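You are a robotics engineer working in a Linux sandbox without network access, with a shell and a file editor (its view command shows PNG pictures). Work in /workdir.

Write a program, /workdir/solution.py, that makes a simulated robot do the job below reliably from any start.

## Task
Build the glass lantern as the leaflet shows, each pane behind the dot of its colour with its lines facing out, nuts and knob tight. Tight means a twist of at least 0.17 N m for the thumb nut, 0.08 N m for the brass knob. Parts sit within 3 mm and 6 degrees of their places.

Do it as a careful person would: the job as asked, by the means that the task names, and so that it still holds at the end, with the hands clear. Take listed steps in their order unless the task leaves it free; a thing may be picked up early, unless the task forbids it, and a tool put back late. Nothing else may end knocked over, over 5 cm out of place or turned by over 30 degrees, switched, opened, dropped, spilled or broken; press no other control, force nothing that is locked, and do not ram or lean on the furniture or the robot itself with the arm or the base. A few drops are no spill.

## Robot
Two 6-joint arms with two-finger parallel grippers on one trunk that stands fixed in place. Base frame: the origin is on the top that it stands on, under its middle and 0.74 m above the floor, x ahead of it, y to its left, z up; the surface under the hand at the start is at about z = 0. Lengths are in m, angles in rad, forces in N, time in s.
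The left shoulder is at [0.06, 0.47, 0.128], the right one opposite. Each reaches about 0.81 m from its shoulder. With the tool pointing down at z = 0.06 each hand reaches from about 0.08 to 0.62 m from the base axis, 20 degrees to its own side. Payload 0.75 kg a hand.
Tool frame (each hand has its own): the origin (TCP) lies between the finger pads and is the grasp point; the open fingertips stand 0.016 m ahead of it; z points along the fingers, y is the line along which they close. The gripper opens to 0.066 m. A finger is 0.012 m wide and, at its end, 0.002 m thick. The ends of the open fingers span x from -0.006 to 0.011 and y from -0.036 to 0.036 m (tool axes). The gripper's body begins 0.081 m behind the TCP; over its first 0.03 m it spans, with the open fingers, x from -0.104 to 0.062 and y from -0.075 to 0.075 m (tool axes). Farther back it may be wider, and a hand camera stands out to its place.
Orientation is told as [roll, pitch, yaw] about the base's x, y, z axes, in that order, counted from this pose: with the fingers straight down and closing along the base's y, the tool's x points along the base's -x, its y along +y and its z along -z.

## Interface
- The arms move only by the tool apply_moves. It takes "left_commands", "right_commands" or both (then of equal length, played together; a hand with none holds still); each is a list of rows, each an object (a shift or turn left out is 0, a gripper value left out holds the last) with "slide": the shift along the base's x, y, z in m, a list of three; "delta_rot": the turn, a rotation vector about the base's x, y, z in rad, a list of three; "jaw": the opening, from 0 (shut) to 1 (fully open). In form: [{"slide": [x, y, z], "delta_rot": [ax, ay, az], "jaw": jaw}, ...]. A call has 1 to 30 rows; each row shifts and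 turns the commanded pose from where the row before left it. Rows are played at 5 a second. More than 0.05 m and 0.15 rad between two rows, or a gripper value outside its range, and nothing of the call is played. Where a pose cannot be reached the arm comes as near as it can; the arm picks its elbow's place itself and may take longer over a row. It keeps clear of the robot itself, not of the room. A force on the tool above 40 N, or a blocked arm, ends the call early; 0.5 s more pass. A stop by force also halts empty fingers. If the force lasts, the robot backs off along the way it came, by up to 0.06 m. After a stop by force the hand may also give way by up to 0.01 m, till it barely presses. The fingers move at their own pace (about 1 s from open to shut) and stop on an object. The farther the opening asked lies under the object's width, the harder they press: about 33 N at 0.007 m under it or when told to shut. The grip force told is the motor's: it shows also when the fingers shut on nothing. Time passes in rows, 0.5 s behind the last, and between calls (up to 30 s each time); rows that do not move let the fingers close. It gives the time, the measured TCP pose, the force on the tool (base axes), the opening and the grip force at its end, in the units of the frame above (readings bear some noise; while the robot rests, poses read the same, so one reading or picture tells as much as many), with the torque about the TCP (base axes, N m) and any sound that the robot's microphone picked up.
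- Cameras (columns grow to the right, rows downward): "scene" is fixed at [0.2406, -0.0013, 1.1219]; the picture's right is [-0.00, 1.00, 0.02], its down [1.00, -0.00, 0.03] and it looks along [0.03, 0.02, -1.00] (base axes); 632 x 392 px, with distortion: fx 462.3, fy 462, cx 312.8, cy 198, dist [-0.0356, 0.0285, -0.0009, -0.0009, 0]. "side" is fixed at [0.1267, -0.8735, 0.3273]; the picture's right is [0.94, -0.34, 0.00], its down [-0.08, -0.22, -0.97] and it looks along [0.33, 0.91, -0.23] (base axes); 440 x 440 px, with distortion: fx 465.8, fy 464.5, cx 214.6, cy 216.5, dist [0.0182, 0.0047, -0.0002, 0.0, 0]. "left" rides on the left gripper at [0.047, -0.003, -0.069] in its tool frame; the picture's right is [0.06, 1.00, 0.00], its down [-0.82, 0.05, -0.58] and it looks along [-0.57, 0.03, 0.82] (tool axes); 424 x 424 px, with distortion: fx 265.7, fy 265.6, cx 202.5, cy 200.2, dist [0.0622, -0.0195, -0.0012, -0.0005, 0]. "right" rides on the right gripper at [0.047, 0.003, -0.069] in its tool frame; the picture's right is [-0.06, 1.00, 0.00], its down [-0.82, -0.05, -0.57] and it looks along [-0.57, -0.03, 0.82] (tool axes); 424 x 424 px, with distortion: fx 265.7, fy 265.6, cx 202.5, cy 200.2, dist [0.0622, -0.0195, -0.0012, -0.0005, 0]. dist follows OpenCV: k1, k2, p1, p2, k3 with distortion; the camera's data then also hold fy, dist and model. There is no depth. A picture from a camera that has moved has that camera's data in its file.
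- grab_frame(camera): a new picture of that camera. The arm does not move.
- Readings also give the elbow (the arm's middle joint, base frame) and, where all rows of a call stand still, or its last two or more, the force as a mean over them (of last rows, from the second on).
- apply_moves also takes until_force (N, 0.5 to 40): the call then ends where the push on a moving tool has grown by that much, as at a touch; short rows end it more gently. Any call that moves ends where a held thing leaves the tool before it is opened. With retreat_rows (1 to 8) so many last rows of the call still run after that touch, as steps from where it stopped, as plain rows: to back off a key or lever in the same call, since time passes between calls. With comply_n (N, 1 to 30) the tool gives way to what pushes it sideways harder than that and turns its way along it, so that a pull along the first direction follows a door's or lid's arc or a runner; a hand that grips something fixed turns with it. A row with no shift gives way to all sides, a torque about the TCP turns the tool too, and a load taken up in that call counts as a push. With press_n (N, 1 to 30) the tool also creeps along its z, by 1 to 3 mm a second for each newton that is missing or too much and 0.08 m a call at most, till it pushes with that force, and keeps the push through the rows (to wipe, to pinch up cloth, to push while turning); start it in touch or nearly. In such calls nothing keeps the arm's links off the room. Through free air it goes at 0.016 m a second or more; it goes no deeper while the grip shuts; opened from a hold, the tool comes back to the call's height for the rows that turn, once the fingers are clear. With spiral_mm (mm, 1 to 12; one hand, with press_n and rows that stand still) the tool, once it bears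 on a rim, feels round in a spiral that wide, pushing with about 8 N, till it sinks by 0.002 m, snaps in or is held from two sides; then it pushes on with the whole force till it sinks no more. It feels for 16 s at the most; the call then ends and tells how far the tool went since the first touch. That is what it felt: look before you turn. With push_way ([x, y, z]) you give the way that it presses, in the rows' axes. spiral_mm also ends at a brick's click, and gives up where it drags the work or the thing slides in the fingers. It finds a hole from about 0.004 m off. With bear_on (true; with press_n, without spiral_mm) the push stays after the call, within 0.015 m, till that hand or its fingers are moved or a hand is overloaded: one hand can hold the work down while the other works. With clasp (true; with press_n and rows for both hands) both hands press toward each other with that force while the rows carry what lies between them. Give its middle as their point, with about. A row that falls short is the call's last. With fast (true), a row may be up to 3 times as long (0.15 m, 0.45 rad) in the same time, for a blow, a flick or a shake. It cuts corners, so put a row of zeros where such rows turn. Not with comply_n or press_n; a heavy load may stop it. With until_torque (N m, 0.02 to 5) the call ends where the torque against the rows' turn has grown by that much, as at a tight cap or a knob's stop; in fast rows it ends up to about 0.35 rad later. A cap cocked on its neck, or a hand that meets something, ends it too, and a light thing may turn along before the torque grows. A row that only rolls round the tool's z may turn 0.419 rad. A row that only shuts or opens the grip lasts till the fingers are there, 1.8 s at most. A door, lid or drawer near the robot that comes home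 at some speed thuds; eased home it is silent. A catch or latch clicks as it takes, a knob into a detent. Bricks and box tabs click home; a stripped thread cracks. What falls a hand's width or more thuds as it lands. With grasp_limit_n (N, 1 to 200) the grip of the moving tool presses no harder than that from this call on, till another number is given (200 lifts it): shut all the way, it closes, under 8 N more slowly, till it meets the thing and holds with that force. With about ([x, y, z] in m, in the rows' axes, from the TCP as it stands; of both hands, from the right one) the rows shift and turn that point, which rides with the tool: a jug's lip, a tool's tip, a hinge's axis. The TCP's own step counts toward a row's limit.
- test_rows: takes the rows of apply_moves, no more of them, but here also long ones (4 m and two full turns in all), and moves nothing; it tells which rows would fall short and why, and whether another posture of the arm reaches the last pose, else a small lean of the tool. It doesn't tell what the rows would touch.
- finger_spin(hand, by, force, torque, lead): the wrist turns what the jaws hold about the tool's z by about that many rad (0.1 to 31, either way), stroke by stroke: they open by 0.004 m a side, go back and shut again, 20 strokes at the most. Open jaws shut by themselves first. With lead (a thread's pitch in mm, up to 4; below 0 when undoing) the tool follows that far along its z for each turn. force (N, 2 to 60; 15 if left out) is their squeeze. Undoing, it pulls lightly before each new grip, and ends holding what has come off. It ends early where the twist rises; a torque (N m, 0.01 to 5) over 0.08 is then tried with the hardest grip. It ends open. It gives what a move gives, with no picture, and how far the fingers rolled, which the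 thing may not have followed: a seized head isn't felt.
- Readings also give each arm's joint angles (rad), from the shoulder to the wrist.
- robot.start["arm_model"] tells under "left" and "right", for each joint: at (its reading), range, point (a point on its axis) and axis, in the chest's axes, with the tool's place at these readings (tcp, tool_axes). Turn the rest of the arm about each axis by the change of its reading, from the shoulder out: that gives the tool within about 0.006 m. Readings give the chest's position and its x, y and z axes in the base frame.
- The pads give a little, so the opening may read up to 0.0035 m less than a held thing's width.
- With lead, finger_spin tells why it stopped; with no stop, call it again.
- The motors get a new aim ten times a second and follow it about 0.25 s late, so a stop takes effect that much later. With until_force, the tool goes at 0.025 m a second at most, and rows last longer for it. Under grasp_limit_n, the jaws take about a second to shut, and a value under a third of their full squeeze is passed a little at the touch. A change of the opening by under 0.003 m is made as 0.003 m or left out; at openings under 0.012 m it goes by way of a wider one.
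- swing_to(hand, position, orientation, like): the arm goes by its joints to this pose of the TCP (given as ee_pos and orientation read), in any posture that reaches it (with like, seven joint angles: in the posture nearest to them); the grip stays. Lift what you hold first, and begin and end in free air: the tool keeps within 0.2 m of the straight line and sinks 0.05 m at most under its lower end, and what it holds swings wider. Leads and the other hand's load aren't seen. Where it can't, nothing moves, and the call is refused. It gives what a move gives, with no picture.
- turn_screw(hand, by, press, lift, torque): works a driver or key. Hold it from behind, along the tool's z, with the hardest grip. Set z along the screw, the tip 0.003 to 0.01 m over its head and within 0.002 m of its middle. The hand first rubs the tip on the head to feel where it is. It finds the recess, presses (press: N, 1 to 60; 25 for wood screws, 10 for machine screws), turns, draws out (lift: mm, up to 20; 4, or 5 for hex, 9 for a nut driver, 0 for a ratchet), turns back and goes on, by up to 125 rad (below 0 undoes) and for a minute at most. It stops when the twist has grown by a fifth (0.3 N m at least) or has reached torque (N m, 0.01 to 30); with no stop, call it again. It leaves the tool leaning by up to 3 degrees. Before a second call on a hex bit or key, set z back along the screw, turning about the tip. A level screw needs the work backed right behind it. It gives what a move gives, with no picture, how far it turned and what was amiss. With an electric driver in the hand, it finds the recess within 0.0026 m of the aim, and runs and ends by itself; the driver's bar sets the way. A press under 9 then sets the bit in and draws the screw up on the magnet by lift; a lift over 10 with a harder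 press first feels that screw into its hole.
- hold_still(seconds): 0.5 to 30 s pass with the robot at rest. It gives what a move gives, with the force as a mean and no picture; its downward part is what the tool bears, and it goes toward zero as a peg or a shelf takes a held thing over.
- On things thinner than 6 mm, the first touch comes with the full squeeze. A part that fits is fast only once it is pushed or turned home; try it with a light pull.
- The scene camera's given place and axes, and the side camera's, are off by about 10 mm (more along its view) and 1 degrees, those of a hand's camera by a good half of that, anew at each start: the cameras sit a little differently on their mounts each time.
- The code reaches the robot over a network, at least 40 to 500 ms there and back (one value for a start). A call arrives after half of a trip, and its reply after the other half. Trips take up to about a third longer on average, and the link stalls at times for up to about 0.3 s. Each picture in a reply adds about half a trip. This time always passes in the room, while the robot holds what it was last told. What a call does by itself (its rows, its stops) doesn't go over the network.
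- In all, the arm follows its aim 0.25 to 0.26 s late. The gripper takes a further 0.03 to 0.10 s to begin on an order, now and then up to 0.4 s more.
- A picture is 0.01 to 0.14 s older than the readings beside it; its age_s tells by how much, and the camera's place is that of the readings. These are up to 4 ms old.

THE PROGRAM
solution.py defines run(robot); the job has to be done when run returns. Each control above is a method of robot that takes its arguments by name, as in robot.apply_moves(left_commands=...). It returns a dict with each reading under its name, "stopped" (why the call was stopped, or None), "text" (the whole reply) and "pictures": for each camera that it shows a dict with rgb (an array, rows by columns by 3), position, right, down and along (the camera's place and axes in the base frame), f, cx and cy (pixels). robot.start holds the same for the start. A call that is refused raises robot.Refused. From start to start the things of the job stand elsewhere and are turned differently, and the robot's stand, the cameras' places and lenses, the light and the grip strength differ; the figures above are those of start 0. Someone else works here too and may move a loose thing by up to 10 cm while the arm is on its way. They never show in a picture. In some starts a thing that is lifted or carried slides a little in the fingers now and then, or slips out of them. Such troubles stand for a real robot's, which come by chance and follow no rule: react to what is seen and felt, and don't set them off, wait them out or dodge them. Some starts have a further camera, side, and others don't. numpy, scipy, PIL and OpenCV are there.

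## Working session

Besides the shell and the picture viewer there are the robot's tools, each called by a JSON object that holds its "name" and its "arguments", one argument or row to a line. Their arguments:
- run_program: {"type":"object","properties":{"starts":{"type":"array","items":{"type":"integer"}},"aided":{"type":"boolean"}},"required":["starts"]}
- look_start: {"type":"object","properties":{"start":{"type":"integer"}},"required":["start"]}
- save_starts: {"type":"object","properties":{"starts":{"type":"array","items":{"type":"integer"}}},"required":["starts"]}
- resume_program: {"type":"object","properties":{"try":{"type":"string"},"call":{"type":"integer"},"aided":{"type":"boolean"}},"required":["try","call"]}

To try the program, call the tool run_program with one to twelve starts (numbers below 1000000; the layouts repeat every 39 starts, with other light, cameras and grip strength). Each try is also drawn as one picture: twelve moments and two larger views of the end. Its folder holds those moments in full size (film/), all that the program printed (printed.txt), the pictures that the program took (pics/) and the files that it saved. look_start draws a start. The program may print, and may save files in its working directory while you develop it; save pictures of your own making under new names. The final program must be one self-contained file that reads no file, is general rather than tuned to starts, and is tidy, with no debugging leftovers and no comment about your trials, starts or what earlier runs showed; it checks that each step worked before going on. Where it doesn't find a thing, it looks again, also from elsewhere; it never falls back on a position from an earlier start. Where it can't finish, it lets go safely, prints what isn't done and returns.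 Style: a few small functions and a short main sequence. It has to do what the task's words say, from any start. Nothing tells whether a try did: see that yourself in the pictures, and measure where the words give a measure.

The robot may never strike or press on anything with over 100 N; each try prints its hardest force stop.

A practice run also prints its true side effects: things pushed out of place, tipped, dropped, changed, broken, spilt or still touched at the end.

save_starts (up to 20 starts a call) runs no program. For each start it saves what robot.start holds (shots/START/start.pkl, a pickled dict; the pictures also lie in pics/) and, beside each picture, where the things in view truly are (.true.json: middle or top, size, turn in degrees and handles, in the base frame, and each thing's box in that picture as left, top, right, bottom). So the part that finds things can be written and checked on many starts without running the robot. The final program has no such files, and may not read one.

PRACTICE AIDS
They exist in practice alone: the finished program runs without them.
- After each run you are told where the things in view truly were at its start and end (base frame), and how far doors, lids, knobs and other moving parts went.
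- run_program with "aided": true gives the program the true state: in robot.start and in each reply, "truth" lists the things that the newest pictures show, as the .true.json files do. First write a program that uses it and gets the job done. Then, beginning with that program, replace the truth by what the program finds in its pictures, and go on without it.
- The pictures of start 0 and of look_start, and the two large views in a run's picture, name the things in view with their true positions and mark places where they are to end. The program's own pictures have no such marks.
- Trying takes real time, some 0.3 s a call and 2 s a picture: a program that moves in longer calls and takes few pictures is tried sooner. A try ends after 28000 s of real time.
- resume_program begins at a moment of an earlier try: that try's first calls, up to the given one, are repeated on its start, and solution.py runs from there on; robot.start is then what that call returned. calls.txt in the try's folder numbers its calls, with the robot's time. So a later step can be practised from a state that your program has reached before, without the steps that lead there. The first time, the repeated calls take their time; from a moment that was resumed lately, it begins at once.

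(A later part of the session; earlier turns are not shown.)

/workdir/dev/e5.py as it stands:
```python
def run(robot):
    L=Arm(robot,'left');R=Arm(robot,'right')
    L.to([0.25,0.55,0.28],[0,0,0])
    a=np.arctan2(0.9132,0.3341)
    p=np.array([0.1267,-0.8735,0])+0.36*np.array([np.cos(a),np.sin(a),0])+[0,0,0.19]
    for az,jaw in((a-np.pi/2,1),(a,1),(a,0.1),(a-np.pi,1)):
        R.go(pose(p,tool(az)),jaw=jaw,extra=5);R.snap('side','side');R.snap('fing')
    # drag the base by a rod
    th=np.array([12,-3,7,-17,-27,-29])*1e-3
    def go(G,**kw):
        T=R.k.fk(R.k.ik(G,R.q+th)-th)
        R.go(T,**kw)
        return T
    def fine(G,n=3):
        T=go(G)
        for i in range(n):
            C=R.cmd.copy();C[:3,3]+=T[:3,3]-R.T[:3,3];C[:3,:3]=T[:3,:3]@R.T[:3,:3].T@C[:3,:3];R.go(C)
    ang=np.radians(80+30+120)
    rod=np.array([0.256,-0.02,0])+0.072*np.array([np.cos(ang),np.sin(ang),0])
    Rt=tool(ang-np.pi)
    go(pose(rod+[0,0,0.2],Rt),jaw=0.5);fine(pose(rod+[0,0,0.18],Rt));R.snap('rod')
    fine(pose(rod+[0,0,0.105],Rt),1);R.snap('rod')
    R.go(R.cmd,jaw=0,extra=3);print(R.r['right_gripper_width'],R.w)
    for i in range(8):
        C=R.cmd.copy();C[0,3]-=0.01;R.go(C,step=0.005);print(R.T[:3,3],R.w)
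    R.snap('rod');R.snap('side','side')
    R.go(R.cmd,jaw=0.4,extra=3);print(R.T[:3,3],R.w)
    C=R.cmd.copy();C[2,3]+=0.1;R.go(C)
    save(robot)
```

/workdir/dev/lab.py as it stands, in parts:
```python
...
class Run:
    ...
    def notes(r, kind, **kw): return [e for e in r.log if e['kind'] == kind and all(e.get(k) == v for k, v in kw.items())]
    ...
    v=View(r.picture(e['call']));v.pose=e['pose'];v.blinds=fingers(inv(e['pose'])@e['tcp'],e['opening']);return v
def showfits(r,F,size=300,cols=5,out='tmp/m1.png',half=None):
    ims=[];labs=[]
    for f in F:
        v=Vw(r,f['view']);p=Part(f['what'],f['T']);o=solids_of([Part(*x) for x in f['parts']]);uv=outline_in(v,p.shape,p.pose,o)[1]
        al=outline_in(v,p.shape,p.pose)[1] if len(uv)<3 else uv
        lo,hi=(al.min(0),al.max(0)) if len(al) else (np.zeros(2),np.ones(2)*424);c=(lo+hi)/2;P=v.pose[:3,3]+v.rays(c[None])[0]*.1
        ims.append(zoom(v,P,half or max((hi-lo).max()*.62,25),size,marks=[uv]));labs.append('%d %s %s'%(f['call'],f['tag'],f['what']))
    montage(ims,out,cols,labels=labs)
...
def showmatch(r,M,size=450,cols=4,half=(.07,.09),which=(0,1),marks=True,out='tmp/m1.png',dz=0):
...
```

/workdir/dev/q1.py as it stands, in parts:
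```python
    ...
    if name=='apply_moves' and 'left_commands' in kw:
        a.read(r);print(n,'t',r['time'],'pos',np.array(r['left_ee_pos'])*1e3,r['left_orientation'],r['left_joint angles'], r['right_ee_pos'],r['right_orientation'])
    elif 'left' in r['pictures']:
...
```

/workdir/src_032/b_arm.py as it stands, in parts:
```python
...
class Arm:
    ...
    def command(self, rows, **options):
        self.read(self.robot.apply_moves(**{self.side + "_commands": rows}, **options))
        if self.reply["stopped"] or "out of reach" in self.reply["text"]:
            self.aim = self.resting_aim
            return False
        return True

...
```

```bash
cd /workdir && cat > tmp/a.py <<'EOF'
from dev.surv import *
r=Run('032_start112')
M=[m for m in r.notes('match') if m['call'] in (1423,1426,1431,1439)]
M=[M[0],M[1],M[3],M[4]]
showmatch(r,M,size=330,cols=4,half=(.045,.045),out='tmp/m1.png')
for c in range(1419,1440):
    n,kw,q=r.replies[c]
    if n=='apply_moves': print(c,[k for k in kw if 'comm' in k][0][:1],np.round(q['right_ee_pos'],4),np.round(q['right_ft_force'],0),q['right_gripper_width'],q['text'][q['text'].find('sound'):][:60] if 'sound' in q['text'] else '')
EOF
./py tmp/a.py
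```

```text
1419 r [0.1044 0.0885 0.0733] [-1. -3. -9.] 0.0223 
1420 r [ 0.2601 -0.0934  0.1903] [ 9. 14.  5.] 0.0223 
1421 l [ 0.26   -0.0943  0.1898] [ 5. 11.  2.] 0.0223 
1424 r [ 0.2633 -0.09    0.1593] [1. 3. 6.] 0.0223 
1427 r [ 0.2648 -0.0889  0.1527] [ 5.  8. 13.] 0.0225 
1428 r [ 0.2639 -0.0929  0.1502] [ -5. -12.   0.] 0.0223 
1429 r [ 0.2632 -0.0921  0.1495] [-6. -9.  2.] 0.0223 
1432 r [ 0.2633 -0.092   0.1496] [-3. -6. -6.] 0.0223 
1433 r [ 0.2637 -0.0919  0.1497] [2. 5. 1.] 0.0394 
1434 r [ 0.2617 -0.0906  0.1658] [ 2.  2. -6.] 0.0394 
1435 r [ 0.2644 -0.0893  0.1703] [10.  9. 20.] 0.0385 
1436 r [ 0.2658 -0.0898  0.1695] [ 8.  3. 22.] 0.0385 
1437 r [ 0.2572 -0.0898  0.1477] [ 4.  2. 10.] 0.0394 
```

View /workdir/tmp/m1.png

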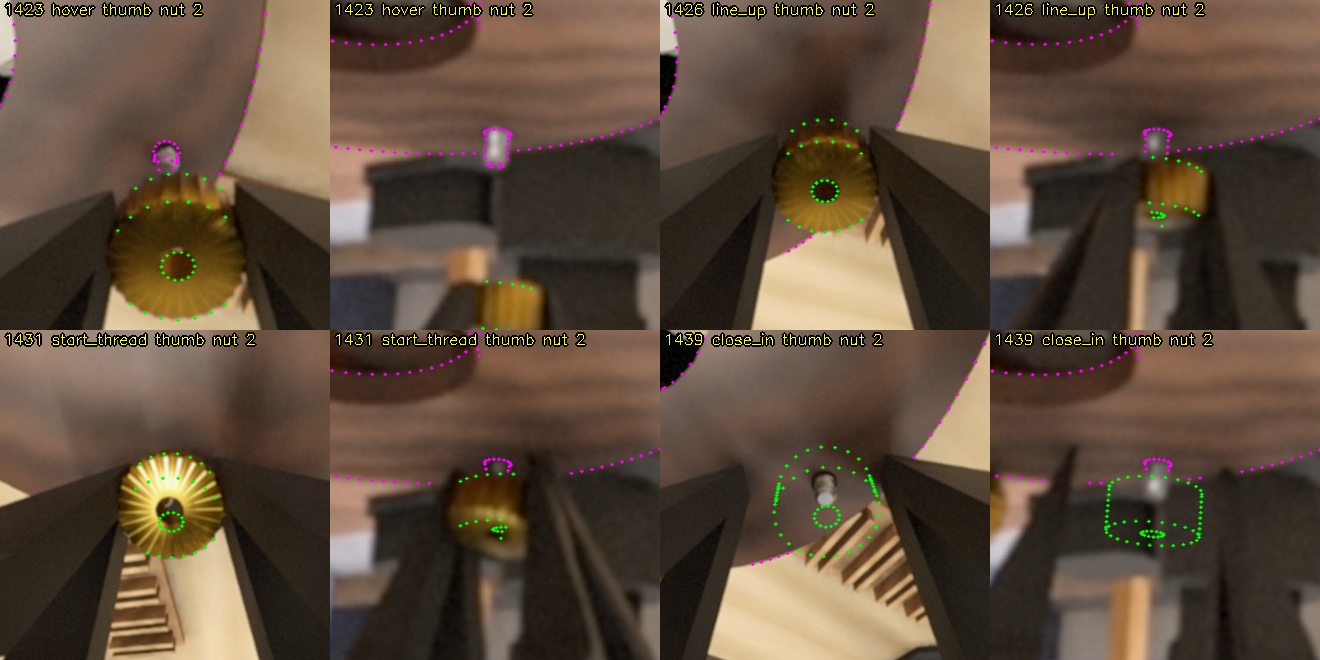

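```bash
cd /workdir; wc -l src/*.py; cat src/j_build.py
```

```text
  141 src/a_geometry.py
  200 src/b_arm.py
  200 src/c_vision.py
  123 src/d_shapes.py
   65 src/e_calibrate.py
  115 src/f_bench.py
  325 src/g_find.py
  291 src/h_handle.py
  151 src/i_base.py
  416 src/j_build.py
 2027 total


# ---------------------------------------------------------------- building

Seat = collections.namedtuple("Seat", "name kind anchor local entry colour", defaults=[None])
LEVER = {"pane": 0.029, "ring": ROD_CIRCLE, "post": 0.015}
PROBES = [[0 * X, 0 * X]] + [[0 * X] + [r * heading(a * np.pi / 2) for a in (1, 3, 0, 2, 0.5, 2.5, 1.5, 3.5)] for r in (1, 2)]


def seats_of(dots):
    """The leaflet's steps after the first: which part goes where, and how far above its seat its guide begins."""
    eaves = BASE_TOP + POST_HEIGHT
    roof = eaves + RING_HEIGHT
    return ([Seat("cup", "cup", "base", pose(BASE_TOP * Z), 0.005), Seat("candle", "candle", "base", pose(0.0255 * Z), 0.0265)]
            + [Seat("post %d" % (k + 1), "post", "base", upright(RODS[k] + BASE_TOP * Z, (k + 3.5) * SIXTH), ROD_TOPS[k] - BASE_TOP)
               for k in range(6)]
            + [Seat(colour + " pane", "pane", "base", upright(PANE_CIRCLE * heading(k * SIXTH) + RAIL_TOP * Z, (k - 1.5) * SIXTH),
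                    eaves - RAIL_TOP, colour) for k, colour in enumerate(dots)]
            + [Seat("top ring", "ring", "base", pose(eaves * Z), max(ROD_TOPS) - eaves)]
            + [Seat("thumb nut %d" % (k // 2 + 1), "nut", "base", pose(RODS[k] + roof * Z), ROD_TOPS[k] - roof) for k in (1, 3, 5)]
            + [Seat("cap", "cap", "ring", pose(0.0032 * Z), 0.0048), Seat("knob", "knob", "cap", pose(0.0366 * Z), 0.008)])


def locate(bench, seat):
    return bench.seated(seat.anchor)[0].pose @ seat.local


def read_lines(bench, pane):
    """Looks at both faces of a pane, and turns its pose so that its y axis leaves the lined one."""
    arm, marks = bench.nearer_arm(pane.pose), []
    for _ in range(2):
        pane.pose = pane.pose @ upright(0 * Z, np.pi)
        facing, target = bearing(-pane.pose[:3, 1]), carry(pane.pose, 0.085 * Z)
        poses = (viewpoint(arm, target, facing + skew, tipping(facing + skew, lean), distance)
                 for distance, lean, skew in itertools.product((0.2, 0.25), (0.4, 0.2), (0, 0.35, -0.35)))
        travel(bench, arm, first_free(bench, arm, poses), opening=OPEN)
        view = snap(arm)
        T, _ = refit(bench, [view], pane, [0.003] * 3 + [FIXED] * 3)
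        marks.append(lines_on(view, T))
    if marks[0] > marks[1]:
        pane.pose = pane.pose @ upright(0 * Z, np.pi)


def fetch(bench, seat):
    """Takes the part for a seat, by way of a place on the table if no one arm can do it. Gives the part."""
    def best_way(parts):
        ways = [plan(bench, part, locate(bench, seat), seat.entry + 0.012, seat.kind in THREADS) for part in parts]
        return min(ways, key=lambda way: way.cost)

    parts = [part for part in bench.loose(seat.kind) if part.colour == seat.colour]
    if not parts:
        raise Trouble("no %s was found" % seat.kind)
    if seat.kind == "pane":
        read_lines(bench, parts[0])
    for part in parts:
        if part.lying:
            shift_part(bench, part, stretch_of(bench.nearer_arm(part.pose)))
    way = best_way(parts)
    if not way.arm and not HANDLING[seat.kind].turns:
        owner = bench.nearer_arm(locate(bench, seat))
        part = min(parts, key=lambda part: owner.span(part.pose[:3, 3]))
        mover = bench.nearer_arm(part.pose)
        shift_part(bench, part, lambda spots: 30 * (owner.span(spots) - 0.555).clip(0) + 5 * (mover.span(spots) - 0.555).clip(0),
                   lambda spot: best_way([Part(part.kind, spot)]).cost)
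        way = best_way([part])
    if not way.arm:
        raise Trouble("no arm can bring the %s to its place" % seat.kind)
    way.part.seat = seat._replace(local=seat.local @ inv(locate(bench, seat)) @ way.seat)
    bench.builder = way.arm
    take(bench, way)
    return way.part


def post_watcher(bench, arm, part):
    """Brings the other hand's camera to where it sees the mouth of a part's guide from the side."""
    watcher, seat, hold = bench.other(arm), locate(bench, part.seat), inv(part.pose) @ arm.tcp
    mouth = carry(seat, part.seat.entry * Z)
    heights = np.linspace(-0.02, max(0.05, offset_of(part, seat)[0][2] + 0.01), 5)
    sweep = [solid for height, turn in itertools.product(heights, np.arange(10 if part.kind in THREADS else 1) * np.pi / 5)
             for solid in hand(arm.within_reach(seat @ upright(height * Z, turn) @ hold, mouth), 0.045)]
    across = arm.tcp[:3, 0 if part.kind in ("post", "pane", "ring") else 1]
    options = sorted(itertools.product(watcher.radial(mouth) + np.arange(-4, 5) * 0.25, (0.3, 0.45, 0.6),
                                       (0.2, 0.225, 0.25, 0.28), (0.35, 0.5, 0.65)),
                     key=lambda o: 0.7 * abs(heading(o[0]) @ across) + 0.1 * abs(o[0] - watcher.radial(mouth))
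                     + 1.5 * o[1] + 8 * o[2] + abs(o[3] - 0.5) + 2 * sum(max(0, 0.7 - abs(wrap(o[0] - a))) for a in part.watched_from))
    poses = (viewpoint(watcher, mouth, azimuth, tipping(azimuth, np.pi / 2 - dip - ahead), distance, ahead)
             for azimuth, dip, distance, ahead in options)
    watcher.go(*route(bench, watcher, first_free(bench, watcher, poses, sweep)), opening=OPEN)
    bench.watcher, bench.mismatch = watcher, pose()
    part.watched_from = [bearing(-watcher.tcp[:3, 0])]


def both_views(bench, arm, part):
    """Pictures by the hand that works on a part and by the one that watches it."""
    if not bench.watcher:
        post_watcher(bench, arm, part)
    own, side = snap(arm), snap(bench.watcher)
    side.pose = bench.mismatch @ side.pose
    side.blinds += fingers(inv(side.pose) @ arm.tcp, arm.opening)
    return [own, side]


def match(bench, views, body):
    """Fits the lantern, the watcher's camera and one part to both views at once.

    Gives the share of the part's outline that was found, or 1 where too little of it can show to doubt it."""
    (part,), before = body.things, views[1].pose
    marks, others = landmarks(bench, part)
    frame = upright(carry(locate(bench, part.seat), part.seat.entry * Z))
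    bodies = [Body(bench.built, frame, LANTERN_FREEDOM), Body(views[1:], frame, [0.003] * 3 + [0.005] * 3), body]
    bodies += [Body([cap], cap.pose, [0.002] * 2 + [FIXED] * 4) for cap in marks if cap.kind == "cap"]
    hits, _ = adjust(views, [part] + marks, bodies, others=others)
    bench.mismatch = views[1].pose @ inv(before) @ bench.mismatch
    if share_of(np.concatenate(hits[1:])) < 0.35:
        raise Trouble("the lantern is no longer where it was seen")
    return share_of(hits[0]) if len(hits[0]) > 35 else 1.0


def in_seat(part):
    """A part in its guide as a body."""
    play = 0.002 if part.kind in ("cup", "candle", "cap") else 0.0007
    return Body([part], part.pose, [play, play, 0.003, FIXED, FIXED, 0.05 if HANDLING[part.kind].turns else FIXED])


def see_offset(bench, arm, doubt=0.72):
    """Looks with both hands, and gives the held part's shift and turn from its seat."""
    part = arm.held
    views = both_views(bench, arm, part)
    if match(bench, views, in_fingers(arm)) < doubt:
        see_held(bench, arm, views)
        if match(bench, views, in_fingers(arm)) < 0.6 * LOOKS[part.kind].share:
            raise Trouble("the %s is not seen in the fingers" % part.seat.name)
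    arm.grip = inv(arm.tcp) @ part.pose
    return offset_of(part, locate(bench, part.seat))


def over_seat(bench, arm, height, aside=np.zeros(3)):
    """The tool pose that has the held part at a height over its seat."""
    seat = arm.held.seat
    return carrying(arm, locate(bench, seat) @ pose(aside), height, seat.entry)


def hover(bench, arm):
    seat = arm.held.seat
    travel(bench, arm, over_seat(bench, arm, max(seat.entry + 0.03, max(ROD_TOPS) + 0.015 - locate(bench, seat)[2, 3])))
    see_offset(bench, arm)


def line_up(bench, arm, probe):
    """Brings the held part just over the mouth of its guide, till the picture shows it there. Gives the gap."""
    seat, play = arm.held.seat, HANDLING[arm.held.kind].play
    aside = 1.4 * play * probe
    for attempt in range(12):
        arm.go(*[over_seat(bench, arm, seat.entry + height, aside) for height in (0.012, 0.004)], stride=0.004)
        shift, turn = see_offset(bench, arm)
        miss = norm((shift - aside)[:2] * ([0.6, 1] if seat.kind == "pane" else 1)) + 0.5 * abs(turn) * LEVER.get(seat.kind, 0)
        if miss < play * (1 + attempt / 8):
            break
    return shift[2] - seat.entry


def lower(bench, arm):
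    """Lowers the held part for as long as it follows; tells whether it got to its seat."""
    def slide(start, end):
        levels = np.linspace(start, end, 4 + int(abs(end - start) / 0.005))
        arm.follow([over_seat(bench, arm, level) for level in levels], learn=0)

    seat, stalls = arm.held.seat, 0
    last = seat.entry
    while True:
        shift, _ = see_offset(bench, arm, 0.4)
        height, shallow = shift[2], seat.entry - shift[2] < min(0.015, max(0.005, seat.entry / 3))
        if norm(shift[:2]) > 0.0045:
            rise(arm, seat.entry + 0.004 - height)
            return False
        if height < min(0.003 + 0.0003 * stalls, seat.entry / 2):
            return True
        if height > last - 0.002:
            if shallow:
                return False
            stalls += 1
        if stalls > 3:
            slide(height, seat.entry + 0.01)
            raise Trouble("the %s sticks" % seat.name)
        slide(height - 0.003, max(height - (0.02 if shallow or stalls else 1), -0.004 * (1 + min(stalls, 2))))
        last = height


def centre(bench, arm):
    """Sets a part that has play on its seat down again, till it stands in the middle."""
    for _ in range(0 if HANDLING[arm.held.kind].turns else 3):
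        if norm(offset_of(arm.held, locate(bench, arm.held.seat))[0][:2]) > 0.0014:
            arm.alight(over_seat(bench, arm, -0.0005))
            see_offset(bench, arm, 0.4)


def insert(bench, arm):
    """Finds the mouth of the guide with the held part, and lowers the part to its seat."""
    for probes in PROBES:
        hover(bench, arm)
        for probe in probes:
            sink(arm, line_up(bench, arm, probe) + 0.009)
            if lower(bench, arm):
                return centre(bench, arm)
    raise Trouble("the %s does not go in" % arm.held.seat.name)


def see_seated(bench, arm, part):
    """Measures a part in its guide with both hands; gives the share of its outline that was found."""
    seat = locate(bench, part.seat)
    part.pose = lifted(seat, np.clip(offset_of(part, seat)[0][2], 0, 0.007 if part.kind in THREADS else 0))
    return match(bench, both_views(bench, arm, part), in_seat(part))


def is_seated(bench, arm, part):
    """Whether a part is seen in its guide."""
    return see_seated(bench, arm, part) > 0.9 * LOOKS[part.kind].share


def leave(bench, arm, part):
    """Draws the open hand off a part, and checks that the part sits on its seat."""
    rise(arm, 0.045)
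    part.seated = is_seated(bench, arm, part)
    shift, turn = offset_of(part, locate(bench, part.seat))
    if not part.seated or norm(shift) > 0.003 or abs(turn) > 0.1:
        raise Trouble("the %s is not in its place" % part.seat.name)
    part.pose = locate(bench, part.seat) @ pose(shift * [1, 1, 0] * (part.kind == "cap"))


# ---------------------------------------------------------------- screwing

# The twists are the wrist's readings, so they allow for its friction; the push keeps the cap from turning with the knob.
Thread = collections.namedtuple("Thread", "enough plenty push")
THREADS = {"nut": Thread(0.3, 0.36, 0), "knob": Thread(0.19, 0.23, 11)}
PITCH, FLAT, ACROSS_FLATS = 0.001, np.pi / 4, 0.0233


def stroke_for(bench, arm, T):
    """The turn about the upright, by whole flats of a nut, that winds the wrist back from a pose, and the stroke from there."""
    angles = np.linspace(-2.78, 2.78, 38) - arm.readings_for(T)[5]
    free = [gap(hand(T @ upright(0 * Z, angle), 0.04), bench.fixtures) > 0.012 for angle in angles]
    runs = [[angle for angle, _ in run] for clear, run in itertools.groupby(zip(angles, free), lambda x: x[1]) if clear]
    longest = max(runs, key=len, default=[0])
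    back = FLAT * np.floor(-longest[0] / FLAT)
    if longest[-1] + back < 0.3:
        raise Trouble("the hand has no room to turn")
    return back, longest[-1] + back


def turn_wrist(arm, aim, angle, **options):
    """Turns the wrist alone, clockwise, on from the joints' commands in aim."""
    aims = np.tile(aim, (2 + int(abs(angle) / 0.14), 1))
    aims[:, 5] += np.linspace(0, angle, len(aims))
    arm.play(aims, **options)
    if not is_holding(arm, arm.held.kind):
        raise Trouble("the %s has slipped from the fingers" % arm.held.kind)


def roll(arm, angle, push, **options):
    """Turns the wrist while the arm pushes down so many newtons."""
    turn_wrist(arm, arm.q + friction(arm.q)[0] + push * give(arm.q), angle, **options)


def tighten(arm, stroke, thread):
    """Turns the held part on in short steps, till the twist is there or the fingers slip; tells whether it is tight."""
    roll(arm, 0, thread.push)
    start, end, twist, peak = arm.tcp, arm.q[5] + stroke, 0, 0
    while arm.q[5] < end - 0.15 and norm((arm.tcp - start)[:3, 3]) < 0.0055:
        turn_wrist(arm, arm.aim, 0.1 if twist > 0.12 else 0.2, pause=2)
        twist = arm.reply[arm.side + "_wrist_torque"][2]
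        peak = max(peak, twist)
        if peak > thread.plenty or peak > max(thread.enough, twist + 0.05):
            break
    return peak > thread.enough


def start_thread(bench, arm):
    """Sets the held part on its thread and gives it a first turn."""
    part = arm.held
    back, stroke = stroke_for(bench, arm, over_seat(bench, arm, 0))
    part.seat = part.seat._replace(local=part.seat.local @ upright(0 * Z, back))
    hover(bench, arm)
    for probe in PROBES[0] + PROBES[1]:
        sink(arm, line_up(bench, arm, probe) + 0.008)
        wound = arm.q[5]
        roll(arm, stroke, 6, until_torque=0.15)
        shift, _ = see_offset(bench, arm, 0.5)
        if shift[2] < part.seat.entry - 0.0014 and norm(shift[:2]) < 0.003:
            return arm.relax()
        roll(arm, wound - arm.q[5], 0)
    raise Trouble("the %s does not take its thread" % part.seat.name)


def height_of(bench, part):
    return offset_of(part, locate(bench, part.seat))[0][2]


def regrip(bench, arm, part, height, on_corners):
    """Winds the open hand back and grips a part on its thread; gives the stroke that the wrist has from there."""
    seat = locate(bench, part.seat)
    azimuth = bearing(-(inv(seat) @ arm.tcp)[:3, 0]) + on_corners * FLAT / 2
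    back, stroke = stroke_for(bench, arm, seat @ hold_of(part.kind, azimuth))
    part.pose, hold = lifted(seat, max(0, height)), hold_of(part.kind, azimuth + back)
    if norm((part.pose @ hold - arm.tcp)[:3, 3]) > 0.02:
        travel(bench, arm, lifted(part.pose @ hold, 0.03), opening=0.045)
        see_seated(bench, arm, part)
    close_in(bench, arm, part, hold, [], see_seated, 33)
    return stroke


def fasten(bench, arm, part):
    """Turns a part down its thread, stroke by stroke, till it is tight."""
    thread, height, on_corners, tight = THREADS[part.kind], height_of(bench, part), False, False
    total = idle = 0
    while not tight:
        if total > 90 or idle > 25:
            raise Trouble("the %s does not get tight" % part.seat.name)
        stroke = regrip(bench, arm, part, height, on_corners)
        height, wound = (height + 2 * height_of(bench, part)) / 3, arm.q[5]
        if height < 0.0021:
            tight = tighten(arm, stroke, thread._replace(push=thread.push * (1 + idle / 20)))
        else:
            roll(arm, stroke, 4, until_torque=0.15)
        turned, on_corners = arm.q[5] - wound, arm.opening > ACROSS_FLATS
        arm.relax()
        let_go(arm)
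        total, idle = total + max(1, turned), idle + max(1, turned) * (height < 0.0006)
        height -= PITCH * turned / (2 * np.pi)


# ---------------------------------------------------------------- the job

def install(bench, seat):
    """Brings a part to its seat and checks it there; takes up the work where an earlier attempt left it."""
    part = next((part for part in bench.seated(seat.kind) if part.seat.name == seat.name), None)
    bench.workpiece = part = part or bench.builder.held or fetch(bench, seat)
    if not part.seated:
        (start_thread if seat.kind in THREADS else insert)(bench, bench.builder)
        let_go(bench.builder)
        part.seated = True
    if seat.kind in THREADS:
        fasten(bench, bench.builder, part)
    leave(bench, bench.builder, part)
    bench.workpiece = None


def free_hands(bench):
    """Opens each hand, unless it carries a part, and raises it."""
    for arm in bench.arms:
        arm.relax()
        if arm.held and (arm.held.seated or not is_holding(arm, arm.held.kind)):
            let_go(arm)
        elif not arm.held:
            arm.jaws(min(OPEN, arm.opening + 0.012))
    for arm in bench.arms:
        if arm.tcp[2, 3] < 0.22 and arm is not bench.watcher:
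            rise(arm, 0.23 - arm.tcp[2, 3])


def stayed(bench, arm, part):
    """Whether a part that has left the fingers at its guide is seen in it, on a second look."""
    if apart(part.pose, locate(bench, part.seat)) > 0.01:
        return False
    travel(bench, arm, arm.within_reach(lifted(locate(bench, part.seat), 0.045) @ inv(arm.grip)), opening=0.045)
    part.seated = is_seated(bench, arm, part)
    return part.seated


def recover(bench, attempt):
    """Sorts things out after a mishap; unless the part is still in hand or in its guide, looks over the table anew."""
    part, bench.workpiece = bench.workpiece, None
    free_hands(bench)
    if part and attempt % 2 and (bench.builder.held or stayed(bench, bench.builder, part)):
        return
    for arm in bench.arms:
        if arm.held:
            put_away(bench, arm)
    if bench.dots:
        take_stock(bench)


def persist(bench, step, *arguments):
    """Tries a step, and tries again after a mishap."""
    for attempt in range(6):
        try:
            if attempt:
                recover(bench, attempt)
            return step(bench, *arguments)
        except Trouble as trouble:
            print("Trouble:", trouble)
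    raise Trouble("too many mishaps")


def withdraw(bench):
    """Stands whatever is still in hand on the table, and parks both arms."""
    free_hands(bench)
    for arm in bench.arms:
        if arm.held:
            put_away(bench, arm)
        park(bench, arm)


def run(robot):
    bench, undone = Bench(robot), ["everything"]
    try:
        persist(bench, place_base)
        undone = [seat.name for seat in seats_of(bench.dots)]
        for seat in seats_of(bench.dots):
            persist(bench, install, seat)
            undone.remove(seat.name)
    except Trouble:
        print("Not done:", ", ".join(undone))
    try:
        persist(bench, withdraw)
    except Trouble:
        print("Not done: the hands are not parked")
```

```bash
cd /workdir; cat src/h_handle.py
```

```text
# ---------------------------------------------------------------- taking and setting down

Handling = collections.namedtuple("Handling", "width spare height depth force turns play")
HANDLING = {
    "cup": Handling(0.05, 0.006, 0.028, 0.013, 20, 0, 0.001),
    "candle": Handling(0.04, 0.012, 0.042, 0.006, 20, 0, 0.001),
    "post": Handling(0.024, 0.014, 0.092, 0, 26, 1, 0.0008),
    "pane": Handling(0.006, 0.012, 0.091, 0, 26, 1, 0.0005),
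    "ring": Handling(0.058, 0.008, 0.014, 0, 33, 6, 0.0008),
    "nut": Handling(0.025, 0.014, 0.008, 0.0125, 20, 0, 0.0008),
    "cap": Handling(0.052, 0.014, 0.027, 0.005, 26, 0, 0.0008),
    "knob": Handling(0.025, 0.014, 0.017, 0.007, 20, 0, 0.0008),
}
Plan = collections.namedtuple("Plan", "cost arm part hold seat")
NO_PLAN = Plan(np.inf, None, None, None, None)


def hold_of(kind, azimuth, lean=0.0, depth=None):
    """The tool's pose in the frame of a part that it grips across the middle."""
    handling = HANDLING[kind]
    return pose(handling.height * Z, tool_axes(azimuth, tipping(azimuth, lean))) @ pose(-(depth or handling.depth) * Z)


def holds(part, straight):
    """The holds by which a part can be taken, each with how awkward it is."""
    kind = part.kind
    if part.lying:
        return [(less, hold_of(kind, azimuth, np.cos(azimuth) * (SLANTS[kind] + most - less), 0.011))
                for azimuth, most in ((0, 0.85), (np.pi, 0.72)) for less in (0, 0.15, 0.3)]
    if kind == "ring":
        middle, clearance = (RING_RADIUS + RING_BORE) / 2, max(0, 0.0035 - part.pose[2, 3])
        return [(0, pose(middle * heading(k * SIXTH) + clearance * Z) @ hold_of(kind, k * SIXTH + side * np.pi / 2))
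                for k in range(6) for side in (1, -1)]
    azimuths, drops = ((0, np.pi), (0.006, 0, 0.012)) if kind == "pane" else (np.arange(24) * np.pi / 12, (0,))
    leans, dread = (0,) if straight else np.arange(-4, 5) * 0.12, 1 if HANDLING[kind].turns else 2
    return [(dread * abs(lean) + 2 * max(0, lean - 0.24) + 30 * abs(drop - drops[0]), lifted(hold_of(kind, azimuth, lean), -drop))
            for azimuth, lean, drop in itertools.product(azimuths, leans, drops)]


def turns_on(seat, part, count):
    """A part's pose on a seat in so many turns. One that lay on its side is left slanting, to fall on its foot."""
    slant = SLANTS[part.kind] if part.lying else 0
    return [seat @ upright(0 * Z, k * 2 * np.pi / count) @ pose(part.radius * np.sin(slant) * Z, rot(Y * slant)) for k in range(count)]


def strain(arm, T, rise, slack=0.02):
    """How hard it is for an arm to bring its tool down to a pose from above, where it may fall short by the slack."""
    top = lifted(T, rise)
    excess = norm(arm.wrist(top)) - WRIST_REACH
    if excess > slack or not arm.reaches(T) or not arm.reaches(arm.within_reach(top)):
        return np.inf
    twist, bend = np.abs(arm.readings_for(T)[[3, 5]]), arm.readings_for(top)[4]
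    if bend > JOINT_HIGH[4]:
        return np.inf
    stretch = 20 * max(0, excess + 0.012) + 100 * max(0, excess - 0.03)
    return stretch + 0.02 * twist.sum() + 2 * max(0, twist[1] - 2.6) + 2 * max(0, bend - 1.95)


def crowding(bench, arm, part, T, opening):
    """How near the hand comes to other things at a pose, and on its way down to it."""
    column = [hand(arm.within_reach(lifted(T, height)), opening) for height in (0, 0.05, 0.1, 0.15)]
    room = gap(sum(column, []), bench.obstacles(part), 0.015)
    points = np.vstack([solid.points for solid in column[0]])
    clutter = bench.from_clutter(points[points[:, 2] < 0.025]).min() if points[:, 2].min() < 0.012 else 1
    return np.inf if room < 0.001 else 40 * (0.015 - room + max(0, 0.015 - clutter))


def remembered(function):
    """Keeps the results of a function of an arm and a pose."""
    known = {}

    def wrapper(arm, T):
        key = arm, (T.round(4) + 0.0).tobytes()
        return known[key] if key in known else known.setdefault(key, function(arm, T))
    return wrapper


def plan(bench, part, seat, rise, straight=False):
    """The easiest way for one arm to take a part and to set it on a seat, in any of its equal turns."""
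    handling, options, best = HANDLING[part.kind], [], NO_PLAN
    seats = turns_on(seat, part, handling.turns or 24)
    strain_there = remembered(lambda arm, T: strain(arm, T, rise, 0.002 if straight else 0.042))
    crowding_here = remembered(lambda arm, T: crowding(bench, arm, part, T, min(OPEN, handling.width + 0.022)))
    crowding_there = remembered(lambda arm, T: crowding(bench, arm, part, T, handling.width + handling.spare))
    for arm, (awkward, hold) in itertools.product(bench.arms, holds(part, straight)):
        cost = awkward + strain(arm, part.pose @ hold, 0.03)
        if cost < np.inf:
            options += [Plan(cost + strain_there(arm, seat @ hold), arm, part, hold, seat) for seat in seats]
    for way in sorted(options, key=lambda option: option.cost):
        if way.cost >= best.cost:
            break
        cost = way.cost + crowding_here(way.arm, part.pose @ way.hold) + crowding_there(way.arm, way.seat @ way.hold)
        if cost < best.cost:
            best = way._replace(cost=cost)
    return best


def refit(bench, views, part, freedom, frame=None, reach=(0, 0, 0), starts=()):
    """The pose that fits the views best, of those near the part's own and within reach of the starts."""
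    others = solids_of(other for other in bench.parts if other is not part)
    best = fit(views, part, part.pose, freedom, frame, (5, 3, 2, 2), others)[:2]
    if best[1] < 0.8:
        for T in [T for start in starts for T in scan(views, part.shape, start, reach, others, 3)]:
            T, share, _ = fit(views, part, T, freedom, frame, (5, 3, 2, 2), others)
            if share > best[1] + 0.12:
                best = T, share - 0.1
    return best


def see_loose(bench, arm, part, reach=0.004, view=None):
    """Corrects the pose of a part at rest; gives the share of its outline that was found."""
    freedom = [0.003] * 3 + [FIXED, FIXED, 0.1 if HANDLING[part.kind].turns or part.lying else FIXED]
    reach = [reach, reach, min(reach, 0.006 + np.ptp(LOOKS[part.kind].levels))]
    part.pose, share = refit(bench, [view or snap(arm)], part, freedom, pose(part.pose[:3, 3]), reach, [part.pose])
    return share


def is_as_known(view, part):
    """Whether a post's grooves still lie as they were seen, and a pane still has its colour."""
    if part.kind == "post":
        return not groove_turn([(view, part.pose)])
    return part.kind != "pane" or pane_colours(Survey([view]), [part], COLOURS) == [part.colour]


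def in_fingers(arm):
    """The held part as a body, which most easily swings about the line between the pads."""
    part = arm.held
    frame = pose(arm.tcp[:3, 3], part.pose[:3, :3] @ rot(Z * bearing(arm.grip[1, :3])))
    turn = {"post": 0.04, "ring": 0.04, "pane": 0.005}.get(part.kind, FIXED)
    return Body([part], frame, [0.0007, 0.0015, 0.0015, 0.025, 0.009, turn])


def see_held(bench, arm, views):
    """Corrects the pose of the part in the fingers, where it may have swung or slid down."""
    (part,), frame, freedom = in_fingers(arm)
    swings = [angle * frame[:3, 0] for angle in np.arange(-6, 7) * 0.04]
    swings += [angle * frame[:3, 1] for angle in (-0.05, 0.05) if part.kind == "ring"]
    slide = min(0.014, LOOKS[part.kind].top / 3)
    starts = [turned_about(lifted(part.pose, 0.006 - slide), frame[:3, 3], swing) for swing in swings]
    part.pose, _ = refit(bench, views, part, freedom, frame, [0, 0, slide + 0.003], starts)
    arm.grip = inv(arm.tcp) @ part.pose


def is_holding(arm, kind):
    return abs(arm.opening - HANDLING[kind].width + 0.0015) < 0.0035


def close_in(bench, arm, part, hold, heights, see, force):
    """Brings the open fingers round a part, seeing it anew at each of the heights, and shuts them."""
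    for attempt, height in enumerate(heights + [0] * 7):
        arm.alight(arm.within_reach(lifted(part.pose @ hold, height)))
        if see(bench, arm, part) < 0.7 * LOOKS[part.kind].share:
            raise Trouble("the %s is no longer where it was seen" % part.kind)
        if norm((part.pose @ hold - arm.tcp)[:3, 3]) < 0.0016 + 0.0003 * attempt:
            break
    else:
        raise Trouble("the fingers do not get round the " + part.kind)
    arm.jaws(0, force)
    if not is_holding(arm, part.kind):
        raise Trouble("the fingers missed the " + part.kind)
    arm.held, arm.grip = part, inv(arm.tcp) @ part.pose
    arm.grip[1, 3] = inv(hold)[1, 3]


def rise(arm, height):
    start = arm.tcp
    arm.go(*[arm.within_reach(lifted(start, share * height)) for share in (0.5, 1)], stride=0.012)


def take(bench, way):
    """Grips a part and lifts it clear."""
    arm, part = way.arm, way.part
    opening = min(OPEN, HANDLING[part.kind].width + 0.022)
    travel(bench, arm, arm.within_reach(lifted(part.pose @ way.hold, 0.05)), opening=opening)
    view = snap(arm)
    if see_loose(bench, arm, part, 0.015, view) < 0.75 * LOOKS[part.kind].share or not is_as_known(view, part):
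        raise Trouble("the %s is no longer as it was seen" % part.kind)
    close_in(bench, arm, part, way.hold, [0.022], see_loose, HANDLING[part.kind].force)
    part.refuges = refuges(bench, arm, part, part.pose)
    rise(arm, 0.06)


def carrying(arm, seat, height, entry):
    """The tool pose that has the held part over its seat, tipped about the mouth of its guide if out of reach."""
    return arm.within_reach(lifted(seat, height) @ inv(arm.grip), carry(seat, entry * Z))


def offset_of(part, seat):
    """Where a part's origin is in the frame of its seat, and how far it is turned."""
    local = inv(seat) @ part.pose
    turns = HANDLING[part.kind].turns
    return local[:3, 3], wrap(bearing(local[:3, 0]), 2 * np.pi / turns) if turns else 0.0


def sink(arm, depth, stride=0.002):
    """Lowers the tool from where it is, with no sideways correction."""
    start = arm.tcp
    steps = np.linspace(0, depth, 2 + int(abs(depth) / stride))[1:]
    arm.follow([lifted(start, -step) for step in steps], learn=0)


def let_go(arm):
    handling = HANDLING[arm.held.kind]
    arm.held = None
    arm.jaws(handling.width + handling.spare)


def feel_down(arm, seat):
    """Lowers the held part in steps for as long as it follows; tells whether it got down to the seat's level."""
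    heights = [np.inf, (arm.held.pose - seat)[2, 3]]
    while -0.004 < heights[-1] < heights[-2] - 0.004:
        sink(arm, 0.008)
        heights.append((arm.held.pose - seat)[2, 3])
    arm.relax()
    return heights[-1] < 0.006


def set_down(bench, arm, seat):
    """Stands the held part on the table, or in its holder, whose slot it feels for."""
    part = arm.held
    travel(bench, arm, carrying(arm, seat, 0.05, 0))
    for aside in (0, 1, -1, 2, -2, 0, 3, -3, 4, -4):
        see_held(bench, arm, [snap(arm)])
        above = (0.036, 0.026) if part.kind == "pane" else (0.02, 0.008)
        arm.go(*[carrying(arm, seat @ pose(0.001 * aside * Y), height, 0) for height in above], stride=0.005)
        if feel_down(arm, seat):
            break
    else:
        raise Trouble("the %s does not come down" % part.kind)
    let_go(arm)
    rise(arm, 0.045)
    part.pose, part.lying = upright(part.pose[:3, 3], bearing(part.pose[:3, 0])), False
    if see_loose(bench, arm, part, 0.012) < LOOKS[part.kind].share:
        raise Trouble("the %s did not stay where it was set down" % part.kind)


def free_spots(bench, part, cost_of):
    """Some places on the table with room for a part, apart from each other and the best first."""
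    spots, chosen = CELLS[70:320:8, 90:-90:8].reshape(-1, 3), []
    room = bench.room(spots, part) - part.radius
    headroom = np.min([solid.distance(spots + 0.11 * Z) for solid in bench.obstacles(part)], axis=0)
    cost = cost_of(spots) + 10 * (0.05 - room).clip(0) + 3 * (0.12 - headroom).clip(0) + 0.3 * norm(spots - part.pose[:3, 3], axis=1)
    for index in np.argsort(cost):
        if room[index] > 0.015 and all(norm(spots[index] - spot) > 0.035 for spot in chosen):
            chosen.append(spots[index])
    return [pose(spot) for spot in chosen[:16]]


def stretch_of(arm):
    """A cost for places on the table, which grows where the arm must stretch."""
    return lambda spots: 10 * (arm.span(spots) - 0.5).clip(0)


def refuges(bench, arm, part, home):
    """The places where a part in hand may be left, each given once: where it stood, if no peg is there, then free ones."""
    if part.kind in ("pane", "ring") or home[2, 3] < 0.006 and not part.lying:
        yield home
    if part.kind != "pane":
        yield from free_spots(bench, part, stretch_of(arm))


def put_away(bench, arm):
    """Stands the held part where the hand has room for it."""
    part, handling = arm.held, HANDLING[arm.held.kind]

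    def cost_of(seat):
        T = seat @ inv(arm.grip)
        return strain(arm, T, 0.05) + crowding(bench, arm, part, T, handling.width + handling.spare)

    for spot in part.refuges:
        seat = min(turns_on(spot, part, 1 if part.kind == "pane" else 12), key=cost_of)
        if cost_of(seat) < (3 if part.kind == "pane" else 0.8):
            return set_down(bench, arm, seat)
    raise Trouble("there is no place to put the %s down" % part.kind)


def shift_part(bench, part, cost_of, onward=lambda spot: 0):
    """Moves a part to a free place on the table, weighing what the place costs and what the way on from there would."""
    best = NO_PLAN
    for rank, spot in enumerate(free_spots(bench, part, cost_of)):
        way = plan(bench, part, spot, 0.03)
        if way.cost < best.cost:
            best = min(best, way._replace(cost=way.cost + 0.05 * rank + onward(spot)), key=lambda way: way.cost)
        if best.cost < 0.8 + 0.2 * rank:
            break
    if not best.arm:
        raise Trouble("there is no place to move the %s to" % part.kind)
    take(bench, best)
    set_down(bench, best.arm, best.seat)
```

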